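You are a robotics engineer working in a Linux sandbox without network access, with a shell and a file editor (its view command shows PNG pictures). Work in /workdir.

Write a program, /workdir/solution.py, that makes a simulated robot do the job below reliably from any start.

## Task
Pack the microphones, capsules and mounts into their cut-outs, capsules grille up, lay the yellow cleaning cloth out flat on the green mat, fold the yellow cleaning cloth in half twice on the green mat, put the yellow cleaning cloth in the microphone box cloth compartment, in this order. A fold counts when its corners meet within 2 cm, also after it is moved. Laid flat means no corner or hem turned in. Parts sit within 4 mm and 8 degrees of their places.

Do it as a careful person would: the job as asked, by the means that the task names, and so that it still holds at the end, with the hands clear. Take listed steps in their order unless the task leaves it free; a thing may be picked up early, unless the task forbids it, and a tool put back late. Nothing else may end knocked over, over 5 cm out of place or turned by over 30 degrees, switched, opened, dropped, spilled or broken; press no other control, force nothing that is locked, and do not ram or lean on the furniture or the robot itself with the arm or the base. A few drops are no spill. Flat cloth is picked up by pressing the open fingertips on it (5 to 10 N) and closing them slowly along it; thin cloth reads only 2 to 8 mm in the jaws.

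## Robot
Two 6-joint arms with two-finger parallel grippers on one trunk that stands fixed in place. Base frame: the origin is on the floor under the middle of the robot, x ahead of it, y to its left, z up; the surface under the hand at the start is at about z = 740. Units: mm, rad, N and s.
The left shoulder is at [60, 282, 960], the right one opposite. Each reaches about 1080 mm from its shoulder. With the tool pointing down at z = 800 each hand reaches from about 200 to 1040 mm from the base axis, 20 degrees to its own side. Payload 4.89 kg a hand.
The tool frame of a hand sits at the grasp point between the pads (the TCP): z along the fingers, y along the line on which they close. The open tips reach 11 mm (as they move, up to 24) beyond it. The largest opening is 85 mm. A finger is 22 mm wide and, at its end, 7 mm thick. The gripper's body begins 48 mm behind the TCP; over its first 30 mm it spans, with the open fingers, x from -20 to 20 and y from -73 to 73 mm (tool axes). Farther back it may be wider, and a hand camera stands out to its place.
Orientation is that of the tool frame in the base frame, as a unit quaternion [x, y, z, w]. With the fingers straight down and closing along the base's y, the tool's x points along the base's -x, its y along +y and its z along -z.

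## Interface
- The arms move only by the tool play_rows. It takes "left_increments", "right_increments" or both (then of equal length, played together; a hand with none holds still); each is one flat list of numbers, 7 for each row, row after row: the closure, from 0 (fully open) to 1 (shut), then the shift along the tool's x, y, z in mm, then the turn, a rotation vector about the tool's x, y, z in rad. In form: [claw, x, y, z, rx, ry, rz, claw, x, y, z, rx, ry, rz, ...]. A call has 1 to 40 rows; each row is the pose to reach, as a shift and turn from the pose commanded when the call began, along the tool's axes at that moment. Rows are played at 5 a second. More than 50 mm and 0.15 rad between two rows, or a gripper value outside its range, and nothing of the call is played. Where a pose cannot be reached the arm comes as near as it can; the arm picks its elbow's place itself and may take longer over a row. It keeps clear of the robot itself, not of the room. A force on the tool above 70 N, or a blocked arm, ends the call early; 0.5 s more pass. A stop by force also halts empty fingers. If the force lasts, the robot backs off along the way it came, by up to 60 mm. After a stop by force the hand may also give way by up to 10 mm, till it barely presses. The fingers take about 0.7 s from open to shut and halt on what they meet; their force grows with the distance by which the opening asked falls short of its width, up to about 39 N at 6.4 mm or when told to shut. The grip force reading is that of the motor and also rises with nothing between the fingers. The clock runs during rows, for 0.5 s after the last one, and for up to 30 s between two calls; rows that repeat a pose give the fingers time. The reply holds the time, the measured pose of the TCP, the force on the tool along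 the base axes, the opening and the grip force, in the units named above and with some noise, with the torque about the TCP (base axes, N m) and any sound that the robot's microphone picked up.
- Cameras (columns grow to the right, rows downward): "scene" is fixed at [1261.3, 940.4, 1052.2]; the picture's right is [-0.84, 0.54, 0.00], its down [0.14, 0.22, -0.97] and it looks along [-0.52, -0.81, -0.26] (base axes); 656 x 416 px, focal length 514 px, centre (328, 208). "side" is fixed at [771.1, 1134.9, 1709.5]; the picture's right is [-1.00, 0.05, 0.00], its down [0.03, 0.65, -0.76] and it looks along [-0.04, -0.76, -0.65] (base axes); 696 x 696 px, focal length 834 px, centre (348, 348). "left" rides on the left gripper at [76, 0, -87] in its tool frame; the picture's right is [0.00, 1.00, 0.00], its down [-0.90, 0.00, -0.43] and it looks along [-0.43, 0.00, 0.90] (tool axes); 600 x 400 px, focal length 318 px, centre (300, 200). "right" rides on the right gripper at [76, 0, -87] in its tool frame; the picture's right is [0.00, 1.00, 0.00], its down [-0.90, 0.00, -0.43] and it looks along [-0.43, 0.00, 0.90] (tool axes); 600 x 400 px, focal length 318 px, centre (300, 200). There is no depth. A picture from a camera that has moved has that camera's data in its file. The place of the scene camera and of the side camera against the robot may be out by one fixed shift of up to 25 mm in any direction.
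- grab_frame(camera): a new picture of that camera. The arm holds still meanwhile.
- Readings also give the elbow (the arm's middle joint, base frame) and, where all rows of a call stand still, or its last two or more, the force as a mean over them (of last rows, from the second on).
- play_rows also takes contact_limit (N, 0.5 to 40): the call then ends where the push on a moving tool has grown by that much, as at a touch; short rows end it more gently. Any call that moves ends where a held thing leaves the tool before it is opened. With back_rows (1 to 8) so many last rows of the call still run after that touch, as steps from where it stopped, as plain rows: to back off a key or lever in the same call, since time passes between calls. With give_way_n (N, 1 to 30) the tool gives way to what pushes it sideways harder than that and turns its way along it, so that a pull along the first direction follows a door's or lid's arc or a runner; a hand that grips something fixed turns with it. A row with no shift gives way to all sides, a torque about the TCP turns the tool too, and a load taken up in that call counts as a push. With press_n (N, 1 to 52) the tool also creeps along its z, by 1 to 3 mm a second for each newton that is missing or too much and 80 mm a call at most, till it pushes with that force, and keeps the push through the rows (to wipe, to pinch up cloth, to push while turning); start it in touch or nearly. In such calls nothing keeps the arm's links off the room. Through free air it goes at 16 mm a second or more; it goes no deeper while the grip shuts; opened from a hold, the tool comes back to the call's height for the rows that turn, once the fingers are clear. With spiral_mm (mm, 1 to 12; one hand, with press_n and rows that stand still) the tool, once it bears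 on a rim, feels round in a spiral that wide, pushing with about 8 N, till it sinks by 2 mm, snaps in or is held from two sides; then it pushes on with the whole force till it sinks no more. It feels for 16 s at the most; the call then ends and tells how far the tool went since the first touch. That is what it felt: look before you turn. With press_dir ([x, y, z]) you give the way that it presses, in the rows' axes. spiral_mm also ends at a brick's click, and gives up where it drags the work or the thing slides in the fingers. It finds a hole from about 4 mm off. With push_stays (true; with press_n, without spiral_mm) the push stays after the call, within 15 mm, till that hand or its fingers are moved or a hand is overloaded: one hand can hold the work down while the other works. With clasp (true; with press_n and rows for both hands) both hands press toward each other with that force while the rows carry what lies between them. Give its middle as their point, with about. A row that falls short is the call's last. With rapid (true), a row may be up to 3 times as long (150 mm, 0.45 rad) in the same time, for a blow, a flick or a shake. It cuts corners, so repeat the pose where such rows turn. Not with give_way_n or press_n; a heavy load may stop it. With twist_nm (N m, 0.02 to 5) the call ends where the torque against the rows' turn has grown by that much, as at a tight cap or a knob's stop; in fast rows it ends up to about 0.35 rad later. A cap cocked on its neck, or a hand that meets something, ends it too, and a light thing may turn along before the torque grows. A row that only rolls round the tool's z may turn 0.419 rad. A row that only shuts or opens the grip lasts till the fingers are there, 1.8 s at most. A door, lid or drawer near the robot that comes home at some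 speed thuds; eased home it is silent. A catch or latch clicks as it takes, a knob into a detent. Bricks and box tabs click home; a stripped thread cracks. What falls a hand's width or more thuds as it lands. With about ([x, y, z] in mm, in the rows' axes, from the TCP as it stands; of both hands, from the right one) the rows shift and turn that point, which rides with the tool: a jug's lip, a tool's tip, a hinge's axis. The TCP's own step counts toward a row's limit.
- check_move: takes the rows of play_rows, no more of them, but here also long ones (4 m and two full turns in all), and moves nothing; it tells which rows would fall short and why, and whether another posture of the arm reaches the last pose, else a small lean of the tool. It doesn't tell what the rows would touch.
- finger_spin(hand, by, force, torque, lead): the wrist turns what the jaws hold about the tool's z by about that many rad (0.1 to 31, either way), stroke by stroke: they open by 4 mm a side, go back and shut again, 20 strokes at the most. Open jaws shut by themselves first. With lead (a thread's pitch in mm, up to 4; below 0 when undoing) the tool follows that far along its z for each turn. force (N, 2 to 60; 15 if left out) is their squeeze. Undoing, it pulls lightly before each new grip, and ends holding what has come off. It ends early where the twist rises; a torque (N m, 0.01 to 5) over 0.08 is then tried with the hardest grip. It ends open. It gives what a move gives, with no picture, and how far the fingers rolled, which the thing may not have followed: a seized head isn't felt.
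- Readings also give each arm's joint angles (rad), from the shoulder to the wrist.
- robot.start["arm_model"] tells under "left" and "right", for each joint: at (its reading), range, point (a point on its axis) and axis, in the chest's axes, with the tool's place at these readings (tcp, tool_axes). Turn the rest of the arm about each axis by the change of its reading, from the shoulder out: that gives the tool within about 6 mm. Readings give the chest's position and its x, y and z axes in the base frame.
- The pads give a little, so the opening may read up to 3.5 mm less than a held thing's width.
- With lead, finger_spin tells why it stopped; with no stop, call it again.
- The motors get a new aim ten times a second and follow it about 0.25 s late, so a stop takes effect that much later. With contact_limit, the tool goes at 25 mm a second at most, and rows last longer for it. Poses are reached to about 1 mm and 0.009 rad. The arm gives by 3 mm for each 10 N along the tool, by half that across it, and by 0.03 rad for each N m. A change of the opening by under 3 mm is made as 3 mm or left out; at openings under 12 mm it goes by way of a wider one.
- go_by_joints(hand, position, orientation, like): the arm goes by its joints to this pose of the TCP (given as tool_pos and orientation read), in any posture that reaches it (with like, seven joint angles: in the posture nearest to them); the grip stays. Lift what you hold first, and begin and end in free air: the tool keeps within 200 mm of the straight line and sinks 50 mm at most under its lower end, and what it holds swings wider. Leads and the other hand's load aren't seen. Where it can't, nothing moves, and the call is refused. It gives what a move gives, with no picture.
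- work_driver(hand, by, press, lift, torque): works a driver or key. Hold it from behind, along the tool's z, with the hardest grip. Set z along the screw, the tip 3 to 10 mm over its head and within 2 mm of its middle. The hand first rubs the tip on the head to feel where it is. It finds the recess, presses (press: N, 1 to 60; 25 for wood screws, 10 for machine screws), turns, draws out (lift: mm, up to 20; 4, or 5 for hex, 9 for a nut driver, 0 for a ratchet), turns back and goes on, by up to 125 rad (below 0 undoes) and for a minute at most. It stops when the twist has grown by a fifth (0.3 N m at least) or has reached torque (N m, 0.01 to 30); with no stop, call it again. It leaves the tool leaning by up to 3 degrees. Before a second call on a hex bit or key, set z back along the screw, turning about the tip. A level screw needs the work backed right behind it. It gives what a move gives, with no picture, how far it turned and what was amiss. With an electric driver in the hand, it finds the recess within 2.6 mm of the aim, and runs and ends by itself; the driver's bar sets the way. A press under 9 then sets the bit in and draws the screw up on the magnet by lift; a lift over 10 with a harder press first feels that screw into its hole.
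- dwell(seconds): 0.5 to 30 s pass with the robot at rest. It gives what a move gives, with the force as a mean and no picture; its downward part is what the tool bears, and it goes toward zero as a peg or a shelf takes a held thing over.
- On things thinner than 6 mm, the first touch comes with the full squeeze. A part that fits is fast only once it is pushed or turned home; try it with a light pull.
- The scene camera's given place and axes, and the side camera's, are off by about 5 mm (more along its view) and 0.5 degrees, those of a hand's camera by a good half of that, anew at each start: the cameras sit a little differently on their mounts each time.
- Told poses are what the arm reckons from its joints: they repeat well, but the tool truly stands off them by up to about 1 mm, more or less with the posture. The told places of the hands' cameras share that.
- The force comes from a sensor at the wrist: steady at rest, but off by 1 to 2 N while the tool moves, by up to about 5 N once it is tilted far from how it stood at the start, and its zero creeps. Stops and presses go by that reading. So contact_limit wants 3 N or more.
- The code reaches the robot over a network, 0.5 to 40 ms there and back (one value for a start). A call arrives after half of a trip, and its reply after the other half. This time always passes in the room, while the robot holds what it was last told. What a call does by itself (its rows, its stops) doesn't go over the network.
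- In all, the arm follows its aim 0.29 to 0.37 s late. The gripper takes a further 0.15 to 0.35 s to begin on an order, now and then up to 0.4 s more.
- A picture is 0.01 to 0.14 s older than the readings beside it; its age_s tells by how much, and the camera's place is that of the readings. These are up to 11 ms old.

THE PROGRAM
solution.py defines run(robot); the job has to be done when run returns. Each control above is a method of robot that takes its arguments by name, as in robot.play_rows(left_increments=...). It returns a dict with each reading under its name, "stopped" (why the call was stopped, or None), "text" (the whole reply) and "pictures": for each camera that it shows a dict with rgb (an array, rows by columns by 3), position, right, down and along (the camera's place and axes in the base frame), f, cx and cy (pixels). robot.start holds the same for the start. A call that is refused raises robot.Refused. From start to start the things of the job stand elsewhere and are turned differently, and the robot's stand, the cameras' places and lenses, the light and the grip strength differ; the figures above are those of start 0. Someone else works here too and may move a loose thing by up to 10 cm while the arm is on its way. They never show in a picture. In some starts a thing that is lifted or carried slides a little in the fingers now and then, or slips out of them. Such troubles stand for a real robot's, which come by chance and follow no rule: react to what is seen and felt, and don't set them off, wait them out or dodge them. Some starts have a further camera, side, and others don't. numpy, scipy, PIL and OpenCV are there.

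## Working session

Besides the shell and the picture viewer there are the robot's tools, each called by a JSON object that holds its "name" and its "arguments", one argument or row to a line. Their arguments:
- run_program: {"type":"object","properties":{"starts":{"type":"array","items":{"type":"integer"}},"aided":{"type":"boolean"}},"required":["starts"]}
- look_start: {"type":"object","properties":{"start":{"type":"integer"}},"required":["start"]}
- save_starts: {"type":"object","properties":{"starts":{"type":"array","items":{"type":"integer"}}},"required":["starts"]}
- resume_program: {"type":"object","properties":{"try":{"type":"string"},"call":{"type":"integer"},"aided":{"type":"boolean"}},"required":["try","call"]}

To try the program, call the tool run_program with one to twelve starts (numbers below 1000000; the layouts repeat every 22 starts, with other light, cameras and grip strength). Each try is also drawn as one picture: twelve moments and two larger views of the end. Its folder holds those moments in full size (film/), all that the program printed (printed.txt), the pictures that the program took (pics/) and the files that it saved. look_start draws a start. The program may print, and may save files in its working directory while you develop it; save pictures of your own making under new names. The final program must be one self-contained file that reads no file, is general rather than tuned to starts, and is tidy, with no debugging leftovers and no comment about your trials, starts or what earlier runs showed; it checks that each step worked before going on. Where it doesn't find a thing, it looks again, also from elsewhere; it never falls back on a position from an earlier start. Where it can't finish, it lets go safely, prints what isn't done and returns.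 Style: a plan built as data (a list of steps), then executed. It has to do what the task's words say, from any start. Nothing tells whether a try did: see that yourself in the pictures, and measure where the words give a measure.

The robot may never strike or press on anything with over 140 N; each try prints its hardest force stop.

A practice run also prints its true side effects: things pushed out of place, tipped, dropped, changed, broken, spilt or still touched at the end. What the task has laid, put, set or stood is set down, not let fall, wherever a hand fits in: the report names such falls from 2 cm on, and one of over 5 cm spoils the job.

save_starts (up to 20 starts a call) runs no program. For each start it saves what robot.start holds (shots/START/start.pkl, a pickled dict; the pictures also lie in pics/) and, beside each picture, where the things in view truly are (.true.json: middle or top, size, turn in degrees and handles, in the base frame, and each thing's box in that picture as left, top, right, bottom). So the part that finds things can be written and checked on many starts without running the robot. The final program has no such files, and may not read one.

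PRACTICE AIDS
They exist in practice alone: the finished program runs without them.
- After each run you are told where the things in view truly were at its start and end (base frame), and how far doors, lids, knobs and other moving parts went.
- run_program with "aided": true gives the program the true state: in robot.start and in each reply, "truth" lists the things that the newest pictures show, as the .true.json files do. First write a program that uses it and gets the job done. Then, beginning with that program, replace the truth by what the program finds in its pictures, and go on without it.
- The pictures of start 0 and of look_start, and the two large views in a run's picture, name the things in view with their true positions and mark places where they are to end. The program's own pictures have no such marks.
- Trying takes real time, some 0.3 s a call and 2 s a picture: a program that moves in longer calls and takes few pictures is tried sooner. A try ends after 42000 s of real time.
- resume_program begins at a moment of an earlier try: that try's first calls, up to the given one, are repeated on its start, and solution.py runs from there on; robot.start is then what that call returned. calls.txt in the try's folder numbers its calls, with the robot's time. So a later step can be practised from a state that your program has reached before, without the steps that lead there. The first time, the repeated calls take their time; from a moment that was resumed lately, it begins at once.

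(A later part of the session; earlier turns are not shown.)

{"name": "run_program", "arguments": {
  "starts": [3302,3303,3305,3306,3308,3309,3311,3313,3316,3318,3320,3321],
  "aided": false
}}

```text
start 3302: the program ran to its end; ended at 1411 s after 517 calls; force stops 0; side effects: none; picture: runs/049_start3302/film.png
truly, at the start (base frame, mm): microphone box middle [745.0, 128.0, 754.0], turned -112.0 degrees; pencil microphone middle [810.0, 128.0, 758.0], turned -18.0 degrees; microphone capsule middle [769.0, 34.0, 762.0], turned 68.0 degrees; swivel mount middle [773.0, 176.0, 764.0], turned -26.0 degrees; pencil microphone middle [858.0, 101.0, 758.0], turned -25.0 degrees; microphone capsule middle [823.0, 12.0, 762.0], turned 68.0 degrees; swivel mount middle [741.0, 97.0, 764.0], turned -19.0 degrees; yellow cleaning cloth middle [1011.0, 600.0, 756.0], its own corners [[995.0, 486.0, 741.0], [1006.0, 575.0, 741.0], [1025.0, 709.0, 745.0], [958.0, 554.0, 741.0]], 27% lying open; green mat top [845.0, 350.0, 740.0], turned -135.0 degrees; microphone box cloth compartment top [803.0, 104.0, 748.0], turned -112.0 degrees; blue jack plug middle [637.0, -258.0, 747.0], turned -135.0 degrees; blue jack plug middle [612.0, -284.0, 747.0], turned -135.0 degrees; red jack plug middle [661.0, -234.0, 747.0], turned -135.0 degrees; red jack plug middle [687.0, -209.0, 747.0], turned -135.0 degrees; blue jack lead middle [543.0, -189.0, 743.0]; red jack lead middle [592.0, -140.0, 743.0]
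truly, at the end (base frame, mm): microphone box middle [742.0, 126.0, 754.0], turned -112.0 degrees; pencil microphone middle [642.0, 217.0, 759.0], turned -23.0 degrees; microphone capsule middle [607.0, 133.0, 762.0], turned 65.0 degrees; swivel mount middle [640.0, 70.0, 764.0], turned -113.0 degrees; pencil microphone middle [688.0, 197.0, 758.0], turned -23.0 degrees; microphone capsule middle [652.0, 113.0, 762.0], turned 64.0 degrees; swivel mount middle [584.0, 93.0, 764.0], turned -112.0 degrees; yellow cleaning cloth middle [801.0, 105.0, 751.0], its own corners [[716.0, 57.0, 758.0], [715.0, 62.0, 758.0], [710.0, 60.0, 752.0], [713.0, 60.0, 749.0]], 27% lying open; green mat top [845.0, 350.0, 740.0], turned -135.0 degrees; microphone box cloth compartment top [800.0, 102.0, 748.0], turned -112.0 degrees; blue jack plug middle [612.0, -284.0, 747.0], turned -135.0 degrees; blue jack lead middle [543.0, -189.0, 743.0]; blue jack plug middle [637.0, -258.0, 747.0], turned -135.0 degrees; red jack plug middle [661.0, -234.0, 747.0], turned -135.0 degrees; red jack lead middle [592.0, -140.0, 743.0]
All steps are done.

start 3303: the program ran to its end; ended at 1527 s after 581 calls; force stops 0; side effects: none; picture: runs/049_start3303/film.png
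truly, at the start (base frame, mm): microphone box middle [755.0, 47.0, 754.0], turned -127.0 degrees; pencil microphone middle [818.0, 31.0, 758.0], turned -33.0 degrees; microphone capsule middle [754.0, -51.0, 762.0], turned 53.0 degrees; swivel mount middle [794.0, 86.0, 764.0], turned -41.0 degrees; pencil microphone middle [857.0, -8.0, 758.0], turned -40.0 degrees; microphone capsule middle [801.0, -85.0, 762.0], turned 53.0 degrees; swivel mount middle [743.0, 18.0, 764.0], turned -34.0 degrees; yellow cleaning cloth middle [1059.0, 530.0, 758.0], its own corners [[1027.0, 411.0, 742.0], [1051.0, 503.0, 741.0], [1094.0, 639.0, 742.0], [991.0, 487.0, 741.0]], 28% lying open; green mat top [845.0, 350.0, 740.0], turned -135.0 degrees; microphone box cloth compartment top [805.0, 9.0, 748.0], turned -127.0 degrees; red jack plug middle [661.0, -234.0, 747.0], turned -135.0 degrees; blue jack plug middle [637.0, -258.0, 747.0], turned -135.0 degrees; red jack plug middle [687.0, -209.0, 747.0], turned -135.0 degrees; blue jack plug middle [612.0, -284.0, 747.0], turned -135.0 degrees; red jack lead middle [592.0, -140.0, 743.0]; blue jack lead middle [543.0, -189.0, 743.0]
truly, at the end (base frame, mm): microphone box middle [752.0, 47.0, 754.0], turned -127.0 degrees; pencil microphone middle [675.0, 159.0, 758.0], turned -37.0 degrees; microphone capsule middle [622.0, 86.0, 762.0], turned 53.0 degrees; swivel mount middle [640.0, 17.0, 764.0], turned -127.0 degrees; pencil microphone middle [715.0, 129.0, 759.0], turned 143.0 degrees; microphone capsule middle [661.0, 56.0, 762.0], turned 51.0 degrees; swivel mount middle [592.0, 53.0, 764.0], turned -127.0 degrees; yellow cleaning cloth middle [805.0, 11.0, 751.0], its own corners [[708.0, -11.0, 752.0], [713.0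, -17.0, 752.0], [706.0, -5.0, 751.0], [709.0, -10.0, 751.0]], 27% lying open; green mat top [845.0, 350.0, 740.0], turned -135.0 degrees; microphone box cloth compartment top [803.0, 9.0, 748.0], turned -127.0 degrees; blue jack plug middle [612.0, -284.0, 747.0], turned -135.0 degrees; blue jack lead middle [543.0, -189.0, 743.0]; blue jack plug middle [637.0, -258.0, 747.0], turned -135.0 degrees; red jack plug middle [661.0, -234.0, 747.0], turned -135.0 degrees; red jack lead middle [592.0, -140.0, 743.0]
All steps are done.

start 3305: the program ran to its end; ended at 1867 s after 697 calls; force stops 0; side effects: none; picture: runs/049_start3305/film.png
truly, at the start (base frame, mm): microphone box middle [740.0, 8.0, 754.0], turned 158.0 degrees; pencil microphone middle [741.0, -57.0, 758.0], turned -108.0 degrees; microphone capsule middle [646.0, -17.0, 762.0], turned -22.0 degrees; swivel mount middle [788.0, -20.0, 764.0], turned -116.0 degrees; pencil microphone middle [714.0, -106.0, 758.0], turned -115.0 degrees; microphone capsule middle [624.0, -70.0, 762.0], turned -22.0 degrees; swivel mount middle [710.0, 12.0, 764.0], turned -109.0 degrees; yellow cleaning cloth middle [1037.0, 557.0, 760.0], its own corners [[1020.0, 449.0, 741.0], [1027.0, 542.0, 741.0], [1038.0, 685.0, 742.0], [1020.0, 474.0, 766.0]], 24% lying open; green mat top [845.0, 279.0, 740.0], turned -135.0 degrees; microphone box cloth compartment top [717.0, -51.0, 748.0], turned 158.0 degrees; blue jack plug middle [612.0, -354.0, 747.0], turned -135.0 degrees; blue jack plug middle [637.0, -329.0, 747.0], turned -135.0 degrees; red jack plug middle [661.0, -305.0, 747.0], turned -135.0 degrees; red jack plug middle [687.0, -279.0, 747.0], turned -135.0 degrees; blue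 jack lead middle [543.0, -260.0, 743.0]; red jack lead middle [592.0, -211.0, 743.0]
truly, at the end (base frame, mm): microphone box middle [739.0, 8.0, 754.0], turned 158.0 degrees; pencil microphone middle [828.0, 109.0, 758.0], turned 68.0 degrees; microphone capsule middle [745.0, 145.0, 762.0], turned 9.0 degrees; swivel mount middle [683.0, 109.0, 764.0], turned -22.0 degrees; pencil microphone middle [810.0, 64.0, 759.0], turned 68.0 degrees; microphone capsule middle [726.0, 98.0, 762.0], turned 9.0 degrees; swivel mount middle [705.0, 165.0, 764.0], turned -22.0 degrees; yellow cleaning cloth middle [716.0, -53.0, 751.0], its own corners [[674.0, 37.0, 749.0], [674.0, 34.0, 749.0], [678.0, 35.0, 757.0], [677.0, 37.0, 750.0]], 26% lying open; green mat top [845.0, 279.0, 740.0], turned -135.0 degrees; microphone box cloth compartment top [715.0, -50.0, 748.0], turned 158.0 degrees; blue jack lead middle [543.0, -260.0, 743.0]; blue jack plug middle [612.0, -354.0, 747.0], turned -135.0 degrees; blue jack plug middle [637.0, -329.0, 747.0], turned -135.0 degrees; red jack lead middle [592.0, -211.0, 743.0]; red jack plug middle [661.0, -305.0, 747.0], turned -135.0 degrees; red jack plug middle [687.0, -279.0, 747.0], turned -135.0 degrees
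fold the cloth in half: the cloth's sides and corners do not meet as they should
All steps are done.

start 3306: the program ran to its end; ended at 660 s after 290 calls; force stops 0; side effects: none; picture: runs/049_start3306/film.png
truly, at the start (base frame, mm): microphone box middle [678.0, 146.0, 754.0], turned 35.0 degrees; pencil microphone middle [623.0, 181.0, 758.0], turned 129.0 degrees; microphone capsule middle [708.0, 239.0, 762.0], turned -145.0 degrees; swivel mount middle [629.0, 121.0, 764.0], turned 121.0 degrees; pencil microphone middle [597.0, 230.0, 758.0], turned 122.0 degrees; microphone capsule middle [675.0, 286.0, 762.0], turned -145.0 degrees; swivel mount middle [698.0, 170.0, 764.0], turned 128.0 degrees; yellow cleaning cloth middle [1039.0, 563.0, 760.0], its own corners [[1040.0, 452.0, 741.0], [1042.0, 546.0, 740.0], [1043.0, 694.0, 743.0], [998.0, 482.0, 766.0]], 27% lying open; green mat top [845.0, 279.0, 740.0], turned -135.0 degrees; microphone box cloth compartment top [642.0, 198.0, 748.0], turned 35.0 degrees; red jack plug middle [661.0, -305.0, 747.0], turned -135.0 degrees; red jack lead middle [592.0, -211.0, 743.0]; blue jack plug middle [637.0, -329.0, 747.0], turned -135.0 degrees; red jack plug middle [687.0, -279.0, 747.0], turned -135.0 degrees; blue jack lead middle [543.0, -260.0, 743.0]; blue jack plug middle [612.0, -354.0, 747.0], turned -135.0 degrees
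truly, at the end (base frame, mm): microphone box middle [675.0, 147.0, 754.0], turned 34.0 degrees; pencil microphone middle [709.0, 15.0, 759.0], turned 124.0 degrees; microphone capsule middle [785.0, 66.0, 762.0], turned -151.0 degrees; swivel mount middle [792.0, 138.0, 764.0], turned 33.0 degrees; pencil microphone middle [682.0, 57.0, 758.0], turned 123.0 degrees; microphone capsule middle [757.0, 107.0, 762.0], turned -146.0 degrees; swivel mount middle [825.0, 87.0, 764.0], turned 34.0 degrees; yellow cleaning cloth middle [642.0, 210.0, 754.0], its own corners [[640.0, 162.0, 749.0], [546.0, 236.0, 749.0], [542.0, 227.0, 749.0], [545.0, 225.0, 750.0]], 26% lying open; green mat top [845.0, 279.0, 740.0], turned -135.0 degrees; microphone box cloth compartment top [640.0, 199.0, 748.0], turned 34.0 degrees; blue jack lead middle [543.0, -260.0, 743.0]; blue jack plug middle [612.0, -354.0, 747.0], turned -135.0 degrees; blue jack plug middle [637.0, -329.0, 747.0], turned -135.0 degrees; red jack lead middle [592.0, -211.0, 743.0]; red jack plug middle [661.0, -305.0, 747.0], turned -135.0 degrees; red jack plug middle [687.0, -279.0, 747.0], turned -135.0 degrees
All steps are done.

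start 3308: the program ran to its end; ended at 1841 s after 683 calls; force stops 0; side effects: none; picture: runs/049_start3308/film.png
truly, at the start (base frame, mm): microphone box middle [722.0, -9.0, 754.0], turned -123.0 degrees; pencil microphone middle [786.0, -21.0, 758.0], turned -30.0 degrees; microphone capsule middle [727.0, -106.0, 762.0], turned 57.0 degrees; swivel mount middle [759.0, 32.0, 764.0], turned -37.0 degrees; pencil microphone middle [828.0, -57.0, 758.0], turned -37.0 degrees; microphone capsule middle [776.0, -138.0, 762.0], turned 57.0 degrees; swivel mount middle [712.0, -38.0, 764.0], turned -30.0 degrees; yellow cleaning cloth middle [1037.0, 539.0, 757.0], its own corners [[1006.0, 424.0, 741.0], [1044.0, 520.0, 740.0], [1068.0, 660.0, 746.0], [960.0, 510.0, 741.0]], 29% lying open; green mat top [845.0, 279.0, 740.0], turned -135.0 degrees; microphone box cloth compartment top [774.0, -44.0, 748.0], turned -123.0 degrees; blue jack plug middle [612.0, -354.0, 747.0], turned -135.0 degrees; blue jack plug middle [637.0, -329.0, 747.0], turned -135.0 degrees; red jack plug middle [661.0, -305.0, 747.0], turned -135.0 degrees; red jack plug middle [687.0, -279.0, 747.0], turned -135.0 degrees; blue jack lead middle [543.0, -260.0, 743.0]; red jack lead middle [592.0, -211.0, 743.0]
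truly, at the end (base frame, mm): microphone box middle [721.0, -11.0, 754.0], turned -124.0 degrees; pencil microphone middle [640.0, 97.0, 759.0], turned 146.0 degrees; microphone capsule middle [589.0, 21.0, 762.0], turned 54.0 degrees; swivel mount middle [610.0, -46.0, 764.0], turned -123.0 degrees; pencil microphone middle [679.0, 70.0, 758.0], turned -34.0 degrees; microphone capsule middle [629.0, -6.0, 762.0], turned 54.0 degrees; swivel mount middle [560.0, -13.0, 764.0], turned -124.0 degrees; yellow cleaning cloth middle [776.0, -46.0, 751.0], its own corners [[684.0, -56.0, 749.0], [700.0, -63.0, 751.0], [676.0, -63.0, 753.0], [699.0, -65.0, 761.0]], 26% lying open; green mat top [845.0, 279.0, 740.0], turned -135.0 degrees; microphone box cloth compartment top [773.0, -46.0, 748.0], turned -124.0 degrees; blue jack lead middle [543.0, -260.0, 743.0]; blue jack plug middle [612.0, -354.0, 747.0], turned -135.0 degrees; blue jack plug middle [637.0, -329.0, 747.0], turned -135.0 degrees; red jack lead middle [592.0, -211.0, 743.0]; red jack plug middle [661.0, -305.0, 747.0], turned -135.0 degrees; red jack plug middle [687.0, -279.0, 747.0], turned -135.0 degrees
All steps are done.

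start 3309: the program ran to its end; ended at 1695 s after 628 calls; force stops 0; side effects: none; picture: runs/049_start3309/film.png
truly, at the start (base frame, mm): microphone box middle [711.0, 95.0, 754.0], turned -84.0 degrees; pencil microphone middle [768.0, 126.0, 758.0], turned 10.0 degrees; microphone capsule middle [778.0, 24.0, 762.0], turned 96.0 degrees; swivel mount middle [713.0, 150.0, 764.0], turned 2.0 degrees; pencil microphone middle [824.0, 125.0, 758.0], turned 3.0 degrees; microphone capsule middle [835.0, 30.0, 762.0], turned 96.0 degrees; swivel mount middle [723.0, 66.0, 764.0], turned 9.0 degrees; yellow cleaning cloth middle [1052.0, 570.0, 757.0], its own corners [[1026.0, 456.0, 741.0], [1041.0, 556.0, 741.0], [1075.0, 698.0, 743.0], [984.0, 510.0, 741.0]], 28% lying open; green mat top [845.0, 350.0, 740.0], turned -135.0 degrees; microphone box cloth compartment top [774.0, 102.0, 748.0], turned -84.0 degrees; blue jack plug middle [612.0, -284.0, 747.0], turned -135.0 degrees; blue jack plug middle [637.0, -258.0, 747.0], turned -135.0 degrees; red jack plug middle [661.0, -234.0, 747.0], turned -135.0 degrees; red jack plug middle [687.0, -209.0, 747.0], turned -135.0 degrees; blue jack lead middle [543.0, -189.0, 743.0]; red jack lead middle [592.0, -140.0, 743.0]
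truly, at the end (base frame, mm): microphone box middle [712.0, 92.0, 754.0], turned -84.0 degrees; pencil microphone middle [579.0, 123.0, 759.0], turned -174.0 degrees; microphone capsule middle [589.0, 32.0, 762.0], turned 100.0 degrees; swivel mount middle [649.0, -6.0, 764.0], turned -84.0 degrees; pencil microphone middle [629.0, 128.0, 758.0], turned 6.0 degrees; microphone capsule middle [639.0, 37.0, 762.0], turned 96.0 degrees; swivel mount middle [589.0, -13.0, 764.0], turned -84.0 degrees; yellow cleaning cloth middle [777.0, 98.0, 751.0], its own corners [[716.0, 24.0, 753.0], [714.0, 23.0, 750.0], [713.0, 21.0, 749.0], [720.0, 21.0, 749.0]], 27% lying open; green mat top [845.0, 350.0, 740.0], turned -135.0 degrees; microphone box cloth compartment top [775.0, 99.0, 748.0], turned -84.0 degrees; blue jack plug middle [612.0, -284.0, 747.0], turned -135.0 degrees; blue jack lead middle [543.0, -189.0, 743.0]; blue jack plug middle [637.0, -258.0, 747.0], turned -135.0 degrees; red jack plug middle [661.0, -234.0, 747.0], turned -135.0 degrees; red jack lead middle [592.0, -140.0, 743.0]
All steps are done.

start 3311: the program ran to its end; ended at 1664 s after 646 calls; force stops 0; side effects: none; picture: runs/049_start3311/film.png
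truly, at the start (base frame, mm): microphone box middle [742.0, 89.0, 754.0], turned 92.0 degrees; pencil microphone middle [683.0, 62.0, 758.0], turned -174.0 degrees; microphone capsule middle [682.0, 165.0, 762.0], turned -88.0 degrees; swivel mount middle [736.0, 34.0, 764.0], turned 178.0 degrees; pencil microphone middle [628.0, 68.0, 758.0], turned 179.0 degrees; microphone capsule middle [624.0, 163.0, 762.0], turned -88.0 degrees; swivel mount middle [733.0, 119.0, 764.0], turned -175.0 degrees; yellow cleaning cloth middle [1020.0, 593.0, 758.0], its own corners [[1004.0, 479.0, 741.0], [1013.0, 571.0, 741.0], [1046.0, 690.0, 745.0], [975.0, 542.0, 753.0]], 24% lying open; green mat top [845.0, 350.0, 740.0], turned -135.0 degrees; microphone box cloth compartment top [679.0, 87.0, 748.0], turned 92.0 degrees; blue jack plug middle [612.0, -284.0, 747.0], turned -135.0 degrees; blue jack plug middle [637.0, -258.0, 747.0], turned -135.0 degrees; blue jack lead middle [543.0, -189.0, 743.0]; red jack plug middle [661.0, -234.0, 747.0], turned -135.0 degrees; red jack lead middle [592.0, -140.0, 743.0]; red jack plug middle [687.0, -209.0, 747.0], turned -135.0 degrees
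truly, at the end (base frame, mm): microphone box middle [743.0, 86.0, 754.0], turned 92.0 degrees; pencil microphone middle [873.0, 45.0, 759.0], turned 2.0 degrees; microphone capsule middle [870.0, 136.0, 762.0], turned -89.0 degrees; swivel mount middle [813.0, 180.0, 764.0], turned -88.0 degrees; pencil microphone middle [824.0, 43.0, 759.0], turned -178.0 degrees; microphone capsule middle [820.0, 135.0, 762.0], turned -91.0 degrees; swivel mount middle [873.0, 182.0, 764.0], turned -88.0 degrees; yellow cleaning cloth middle [669.0, 87.0, 751.0], its own corners [[601.0, 12.0, 756.0], [608.0, 12.0, 754.0], [602.0, 12.0, 749.0], [616.0, 10.0, 759.0]], 27% lying open; green mat top [845.0, 350.0, 740.0], turned -135.0 degrees; microphone box cloth compartment top [680.0, 84.0, 748.0], turned 92.0 degrees; blue jack plug middle [612.0, -284.0, 747.0], turned -135.0 degrees; blue jack lead middle [543.0, -189.0, 743.0]; blue jack plug middle [637.0, -258.0, 747.0], turned -135.0 degrees; red jack plug middle [661.0, -234.0, 747.0], turned -135.0 degrees; red jack lead middle [592.0, -140.0, 743.0]
fold the cloth in half: the cloth's sides and corners do not meet as they should
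All steps are done.

start 3313: the program ran to its end; ended at 713 s after 294 calls; force stops 0; side effects: none; picture: runs/049_start3313/film.png
truly, at the start (base frame, mm): microphone box middle [672.0, 49.0, 754.0], turned 48.0 degrees; pencil microphone middle [611.0, 70.0, 758.0], turned 142.0 degrees; microphone capsule middle [680.0, 146.0, 762.0], turned -132.0 degrees; swivel mount middle [630.0, 13.0, 764.0], turned 134.0 degrees; pencil microphone middle [574.0, 112.0, 758.0], turned 135.0 degrees; microphone capsule middle [637.0, 184.0, 762.0], turned -132.0 degrees; swivel mount middle [686.0, 77.0, 764.0], turned 141.0 degrees; yellow cleaning cloth middle [1011.0, 580.0, 756.0], its own corners [[988.0, 459.0, 741.0], [1006.0, 558.0, 741.0], [1023.0, 698.0, 743.0], [950.0, 531.0, 742.0]], 27% lying open; green mat top [845.0, 350.0, 740.0], turned -135.0 degrees; microphone box cloth compartment top [625.0, 91.0, 748.0], turned 48.0 degrees; blue jack lead middle [543.0, -189.0, 743.0]; blue jack plug middle [612.0, -284.0, 747.0], turned -135.0 degrees; blue jack plug middle [637.0, -258.0, 747.0], turned -135.0 degrees; red jack lead middle [592.0, -140.0, 743.0]; red jack plug middle [661.0, -234.0, 747.0], turned -135.0 degrees; red jack plug middle [687.0, -209.0, 747.0], turned -135.0 degrees
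truly, at the end (base frame, mm): microphone box middle [671.0, 48.0, 754.0], turned 49.0 degrees; pencil microphone middle [737.0, -71.0, 758.0], turned -42.0 degrees; microphone capsule middle [798.0, -3.0, 762.0], turned -130.0 degrees; swivel mount middle [785.0, 68.0, 764.0], turned -131.0 degrees; pencil microphone middle [700.0, -37.0, 758.0], turned 138.0 degrees; microphone capsule middle [761.0, 31.0, 762.0], turned -131.0 degrees; swivel mount middle [831.0, 29.0, 764.0], turned -132.0 degrees; yellow cleaning cloth middle [615.0, 104.0, 751.0], its own corners [[519.0, 86.0, 757.0], [520.0, 86.0, 751.0], [519.0, 88.0, 750.0], [520.0, 88.0, 749.0]], 26% lying open; green mat top [845.0, 350.0, 740.0], turned -135.0 degrees; microphone box cloth compartment top [624.0, 89.0, 748.0], turned 49.0 degrees; blue jack plug middle [612.0, -284.0, 747.0], turned -135.0 degrees; blue jack lead middle [543.0, -189.0, 743.0]; blue jack plug middle [637.0, -258.0, 747.0], turned -135.0 degrees; red jack plug middle [661.0, -234.0, 747.0], turned -135.0 degrees; red jack lead middle [592.0, -140.0, 743.0]
All steps are done.

start 3316: the program ran to its end; ended at 1465 s after 598 calls; force stops 0; side effects: mic cloth on the floor; picture: runs/049_start3316/film.png
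truly, at the start (base frame, mm): microphone box middle [693.0, 41.0, 754.0], turned 42.0 degrees; pencil microphone middle [634.0, 68.0, 758.0], turned 136.0 degrees; microphone capsule middle [711.0, 136.0, 762.0], turned -138.0 degrees; swivel mount middle [647.0, 10.0, 764.0], turned 128.0 degrees; pencil microphone middle [602.0, 114.0, 758.0], turned 129.0 degrees; microphone capsule middle [672.0, 179.0, 762.0], turned -138.0 degrees; swivel mount middle [709.0, 67.0, 764.0], turned 135.0 degrees; yellow cleaning cloth middle [1038.0, 513.0, 758.0], its own corners [[1013.0, 401.0, 741.0], [1032.0, 494.0, 741.0], [1055.0, 653.0, 741.0], [994.0, 442.0, 759.0]], 26% lying open; green mat top [845.0, 279.0, 740.0], turned -135.0 degrees; microphone box cloth compartment top [650.0, 87.0, 748.0], turned 42.0 degrees; blue jack plug middle [637.0, -329.0, 747.0], turned -135.0 degrees; blue jack plug middle [612.0, -354.0, 747.0], turned -135.0 degrees; red jack plug middle [661.0, -305.0, 747.0], turned -135.0 degrees; red jack plug middle [687.0, -279.0, 747.0], turned -135.0 degrees; blue jack lead middle [543.0, -260.0, 743.0]; red jack lead middle [592.0, -211.0, 743.0]
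truly, at the end (base frame, mm): microphone box middle [694.0, 41.0, 754.0], turned 43.0 degrees; pencil microphone middle [746.0, -84.0, 759.0], turned -47.0 degrees; microphone capsule middle [814.0, -23.0, 762.0], turned -136.0 degrees; swivel mount middle [811.0, 48.0, 764.0], turned 43.0 degrees; pencil microphone middle [713.0, -47.0, 758.0], turned 132.0 degrees; microphone capsule middle [780.0, 14.0, 762.0], turned -139.0 degrees; swivel mount middle [851.0, 3.0, 764.0], turned 43.0 degrees; yellow cleaning cloth middle [698.0, 436.0, 19.0], its own corners [[621.0, 321.0, 7.0], [812.0, 488.0, 21.0], [826.0, 484.0, 10.0], [630.0, 327.0, 8.0]], 23% lying open; green mat top [845.0, 279.0, 740.0], turned -135.0 degrees; microphone box cloth compartment top [651.0, 87.0, 748.0], turned 43.0 degrees; blue jack lead middle [543.0, -260.0, 743.0]; blue jack plug middle [612.0, -354.0, 747.0], turned -135.0 degrees; blue jack plug middle [637.0, -329.0, 747.0], turned -135.0 degrees; red jack lead middle [592.0, -211.0, 743.0]; red jack plug middle [661.0, -305.0, 747.0], turned -135.0 degrees; red jack plug middle [687.0, -279.0, 747.0], turned -135.0 degrees
lay the cloth out flat: the cloth is out of reach
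lay the cloth out flat: the cloth is out of reach
lay the cloth out flat: the cloth is out of reach
lay the cloth out flat: the cloth is out of reach
lay the cloth out flat: the cloth is out of reach
lay the cloth out flat: the cloth is out of reach
Not done: lay the cloth out flat; fold the cloth in half; fold it in half again; turn its corners to the front; put it in its compartment; check the packed parts again

start 3318: the program ran to its end; ended at 896 s after 374 calls; force stops 0; side effects: none; picture: runs/049_start3318/film.png
truly, at the start (base frame, mm): microphone box middle [706.0, 7.0, 754.0], turned -137.0 degrees; pencil microphone middle [765.0, -20.0, 758.0], turned -43.0 degrees; microphone capsule middle [688.0, -88.0, 762.0], turned 43.0 degrees; swivel mount middle [752.0, 39.0, 764.0], turned -51.0 degrees; pencil microphone middle [797.0, -65.0, 758.0], turned -50.0 degrees; microphone capsule middle [727.0, -131.0, 762.0], turned 43.0 degrees; swivel mount middle [689.0, -19.0, 764.0], turned -44.0 degrees; yellow cleaning cloth middle [1020.0, 576.0, 759.0], its own corners [[992.0, 458.0, 741.0], [1022.0, 558.0, 741.0], [1013.0, 700.0, 741.0], [962.0, 521.0, 741.0]], 26% lying open; green mat top [845.0, 350.0, 740.0], turned -135.0 degrees; microphone box cloth compartment top [749.0, -39.0, 748.0], turned -137.0 degrees; red jack plug middle [661.0, -234.0, 747.0], turned -135.0 degrees; blue jack plug middle [637.0, -258.0, 747.0], turned -135.0 degrees; red jack plug middle [687.0, -209.0, 747.0], turned -135.0 degrees; blue jack plug middle [612.0, -284.0, 747.0], turned -135.0 degrees; red jack lead middle [592.0, -140.0, 743.0]; blue jack lead middle [543.0, -189.0, 743.0]
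truly, at the end (base frame, mm): microphone box middle [704.0, 9.0, 754.0], turned -136.0 degrees; pencil microphone middle [648.0, 132.0, 758.0], turned 134.0 degrees; microphone capsule middle [583.0, 70.0, 762.0], turned 45.0 degrees; swivel mount middle [588.0, -1.0, 764.0], turned -138.0 degrees; pencil microphone middle [682.0, 96.0, 759.0], turned 134.0 degrees; microphone capsule middle [616.0, 33.0, 762.0], turned 42.0 degrees; swivel mount middle [548.0, 42.0, 764.0], turned -136.0 degrees; yellow cleaning cloth middle [754.0, -31.0, 751.0], its own corners [[652.0, -34.0, 749.0], [656.0, -35.0, 749.0], [657.0, -33.0, 756.0], [657.0, -34.0, 756.0]], 26% lying open; green mat top [845.0, 350.0, 740.0], turned -135.0 degrees; microphone box cloth compartment top [748.0, -37.0, 748.0], turned -136.0 degrees; blue jack plug middle [612.0, -284.0, 747.0], turned -135.0 degrees; blue jack lead middle [543.0, -189.0, 743.0]; blue jack plug middle [637.0, -258.0, 747.0], turned -135.0 degrees; red jack plug middle [661.0, -234.0, 747.0], turned -135.0 degrees; red jack lead middle [592.0, -140.0, 743.0]
All steps are done.

start 3320: the program ran to its end; ended at 1106 s after 448 calls; force stops 0; side effects: none; picture: runs/049_start3320/film.png
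truly, at the start (base frame, mm): microphone box middle [693.0, -89.0, 754.0], turned 36.0 degrees; pencil microphone middle [637.0, -56.0, 758.0], turned 130.0 degrees; microphone capsule middle [721.0, 4.0, 762.0], turned -144.0 degrees; swivel mount middle [644.0, -115.0, 764.0], turned 123.0 degrees; pencil microphone middle [610.0, -7.0, 758.0], turned 123.0 degrees; microphone capsule middle [687.0, 51.0, 762.0], turned -144.0 degrees; swivel mount middle [712.0, -65.0, 764.0], turned 129.0 degrees; yellow cleaning cloth middle [1009.0, 423.0, 759.0], its own corners [[995.0, 308.0, 741.0], [1008.0, 403.0, 741.0], [1040.0, 544.0, 742.0], [948.0, 371.0, 741.0]], 25% lying open; green mat top [845.0, 209.0, 740.0], turned -135.0 degrees; microphone box cloth compartment top [655.0, -38.0, 748.0], turned 36.0 degrees; blue jack lead middle [543.0, -331.0, 743.0]; red jack lead middle [592.0, -281.0, 743.0]; blue jack plug middle [637.0, -400.0, 747.0], turned -135.0 degrees; red jack plug middle [661.0, -375.0, 747.0], turned -135.0 degrees; blue jack plug middle [612.0, -425.0, 747.0], turned -135.0 degrees; red jack plug middle [687.0, -350.0, 747.0], turned -135.0 degrees
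truly, at the end (base frame, mm): microphone box middle [692.0, -89.0, 754.0], turned 36.0 degrees; pencil microphone middle [732.0, -218.0, 758.0], turned 127.0 degrees; microphone capsule middle [805.0, -165.0, 762.0], turned -144.0 degrees; swivel mount middle [808.0, -93.0, 764.0], turned 35.0 degrees; pencil microphone middle [702.0, -179.0, 758.0], turned 126.0 degrees; microphone capsule middle [776.0, -125.0, 762.0], turned -144.0 degrees; swivel mount middle [844.0, -142.0, 764.0], turned 36.0 degrees; yellow cleaning cloth middle [654.0, -31.0, 751.0], its own corners [[554.0, -14.0, 749.0], [557.0, -22.0, 754.0], [558.0, -23.0, 755.0], [557.0, -19.0, 749.0]], 26% lying open; green mat top [845.0, 209.0, 740.0], turned -135.0 degrees; microphone box cloth compartment top [654.0, -38.0, 748.0], turned 36.0 degrees; blue jack lead middle [543.0, -331.0, 743.0]; blue jack plug middle [612.0, -425.0, 747.0], turned -135.0 degrees; red jack lead middle [592.0, -281.0, 743.0]; blue jack plug middle [637.0, -400.0, 747.0], turned -135.0 degrees; red jack plug middle [661.0, -375.0, 747.0], turned -135.0 degrees; red jack plug middle [687.0, -350.0, 747.0], turned -135.0 degrees
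All steps are done.

start 3321: the program ran to its end; ended at 1010 s after 403 calls; force stops 0; side effects: none; picture: runs/049_start3321/film.png
truly, at the start (base frame, mm): microphone box middle [704.0, 50.0, 754.0], turned -168.0 degrees; pencil microphone middle [740.0, -4.0, 758.0], turned -74.0 degrees; microphone capsule middle [639.0, -23.0, 762.0], turned 12.0 degrees; swivel mount middle [759.0, 53.0, 764.0], turned -82.0 degrees; pencil microphone middle [745.0, -59.0, 758.0], turned -81.0 degrees; microphone capsule middle [651.0, -79.0, 762.0], turned 12.0 degrees; swivel mount middle [676.0, 36.0, 764.0], turned -75.0 degrees; yellow cleaning cloth middle [1043.0, 539.0, 758.0], its own corners [[1024.0, 431.0, 741.0], [1033.0, 511.0, 741.0], [1089.0, 642.0, 741.0], [959.0, 508.0, 741.0]], 27% lying open; green mat top [845.0, 279.0, 740.0], turned -135.0 degrees; microphone box cloth compartment top [716.0, -12.0, 748.0], turned -168.0 degrees; red jack lead middle [592.0, -211.0, 743.0]; blue jack lead middle [543.0, -260.0, 743.0]; red jack plug middle [661.0, -305.0, 747.0], turned -135.0 degrees; blue jack plug middle [637.0, -329.0, 747.0], turned -135.0 degrees; red jack plug middle [687.0, -279.0, 747.0], turned -135.0 degrees; blue jack plug middle [612.0, -354.0, 747.0], turned -135.0 degrees
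truly, at the end (base frame, mm): microphone box middle [704.0, 50.0, 754.0], turned -167.0 degrees; pencil microphone middle [720.0, 186.0, 758.0], turned -78.0 degrees; microphone capsule middle [632.0, 166.0, 762.0], turned 37.0 degrees; swivel mount middle [599.0, 102.0, 764.0], turned -167.0 degrees; pencil microphone middle [731.0, 137.0, 758.0], turned -78.0 degrees; microphone capsule middle [642.0, 117.0, 762.0], turned 39.0 degrees; swivel mount middle [587.0, 161.0, 764.0], turned 12.0 degrees; yellow cleaning cloth middle [722.0, -16.0, 751.0], its own corners [[649.0, 38.0, 756.0], [638.0, 32.0, 752.0], [635.0, 38.0, 753.0], [637.0, 37.0, 754.0]], 27% lying open; green mat top [845.0, 279.0, 740.0], turned -135.0 degrees; microphone box cloth compartment top [718.0, -11.0, 748.0], turned -167.0 degrees; blue jack lead middle [543.0, -260.0, 743.0]; blue jack plug middle [612.0, -354.0, 747.0], turned -135.0 degrees; blue jack plug middle [637.0, -329.0, 747.0], turned -135.0 degrees; red jack lead middle [592.0, -211.0, 743.0]; red jack plug middle [661.0, -305.0, 747.0], turned -135.0 degrees; red jack plug middle [687.0, -279.0, 747.0], turned -135.0 degrees
All steps are done.
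```

```bash
cd /workdir && ls runs | tail -14 && ls runs/049_start3306 && ls runs/049_start3306/pics | wc -l && cat runs/049_start3316/printed.txt && cmp solution.py old/final_B.py && echo same
```

```text
048_start2307
048_start2308
049_start3302
049_start3303
049_start3305
049_start3306
049_start3308
049_start3309
049_start3311
049_start3313
049_start3316
049_start3318
049_start3320
049_start3321
calls.txt
film
film.png
pics
printed.txt
solution.py
132
lay the cloth out flat: the cloth is out of reach
lay the cloth out flat: the cloth is out of reach
lay the cloth out flat: the cloth is out of reach
lay the cloth out flat: the cloth is out of reach
lay the cloth out flat: the cloth is out of reach
lay the cloth out flat: the cloth is out of reach
Not done: lay the cloth out flat; fold the cloth in half; fold it in half again; turn its corners to the front; put it in its compartment; check the packed parts again
same
```

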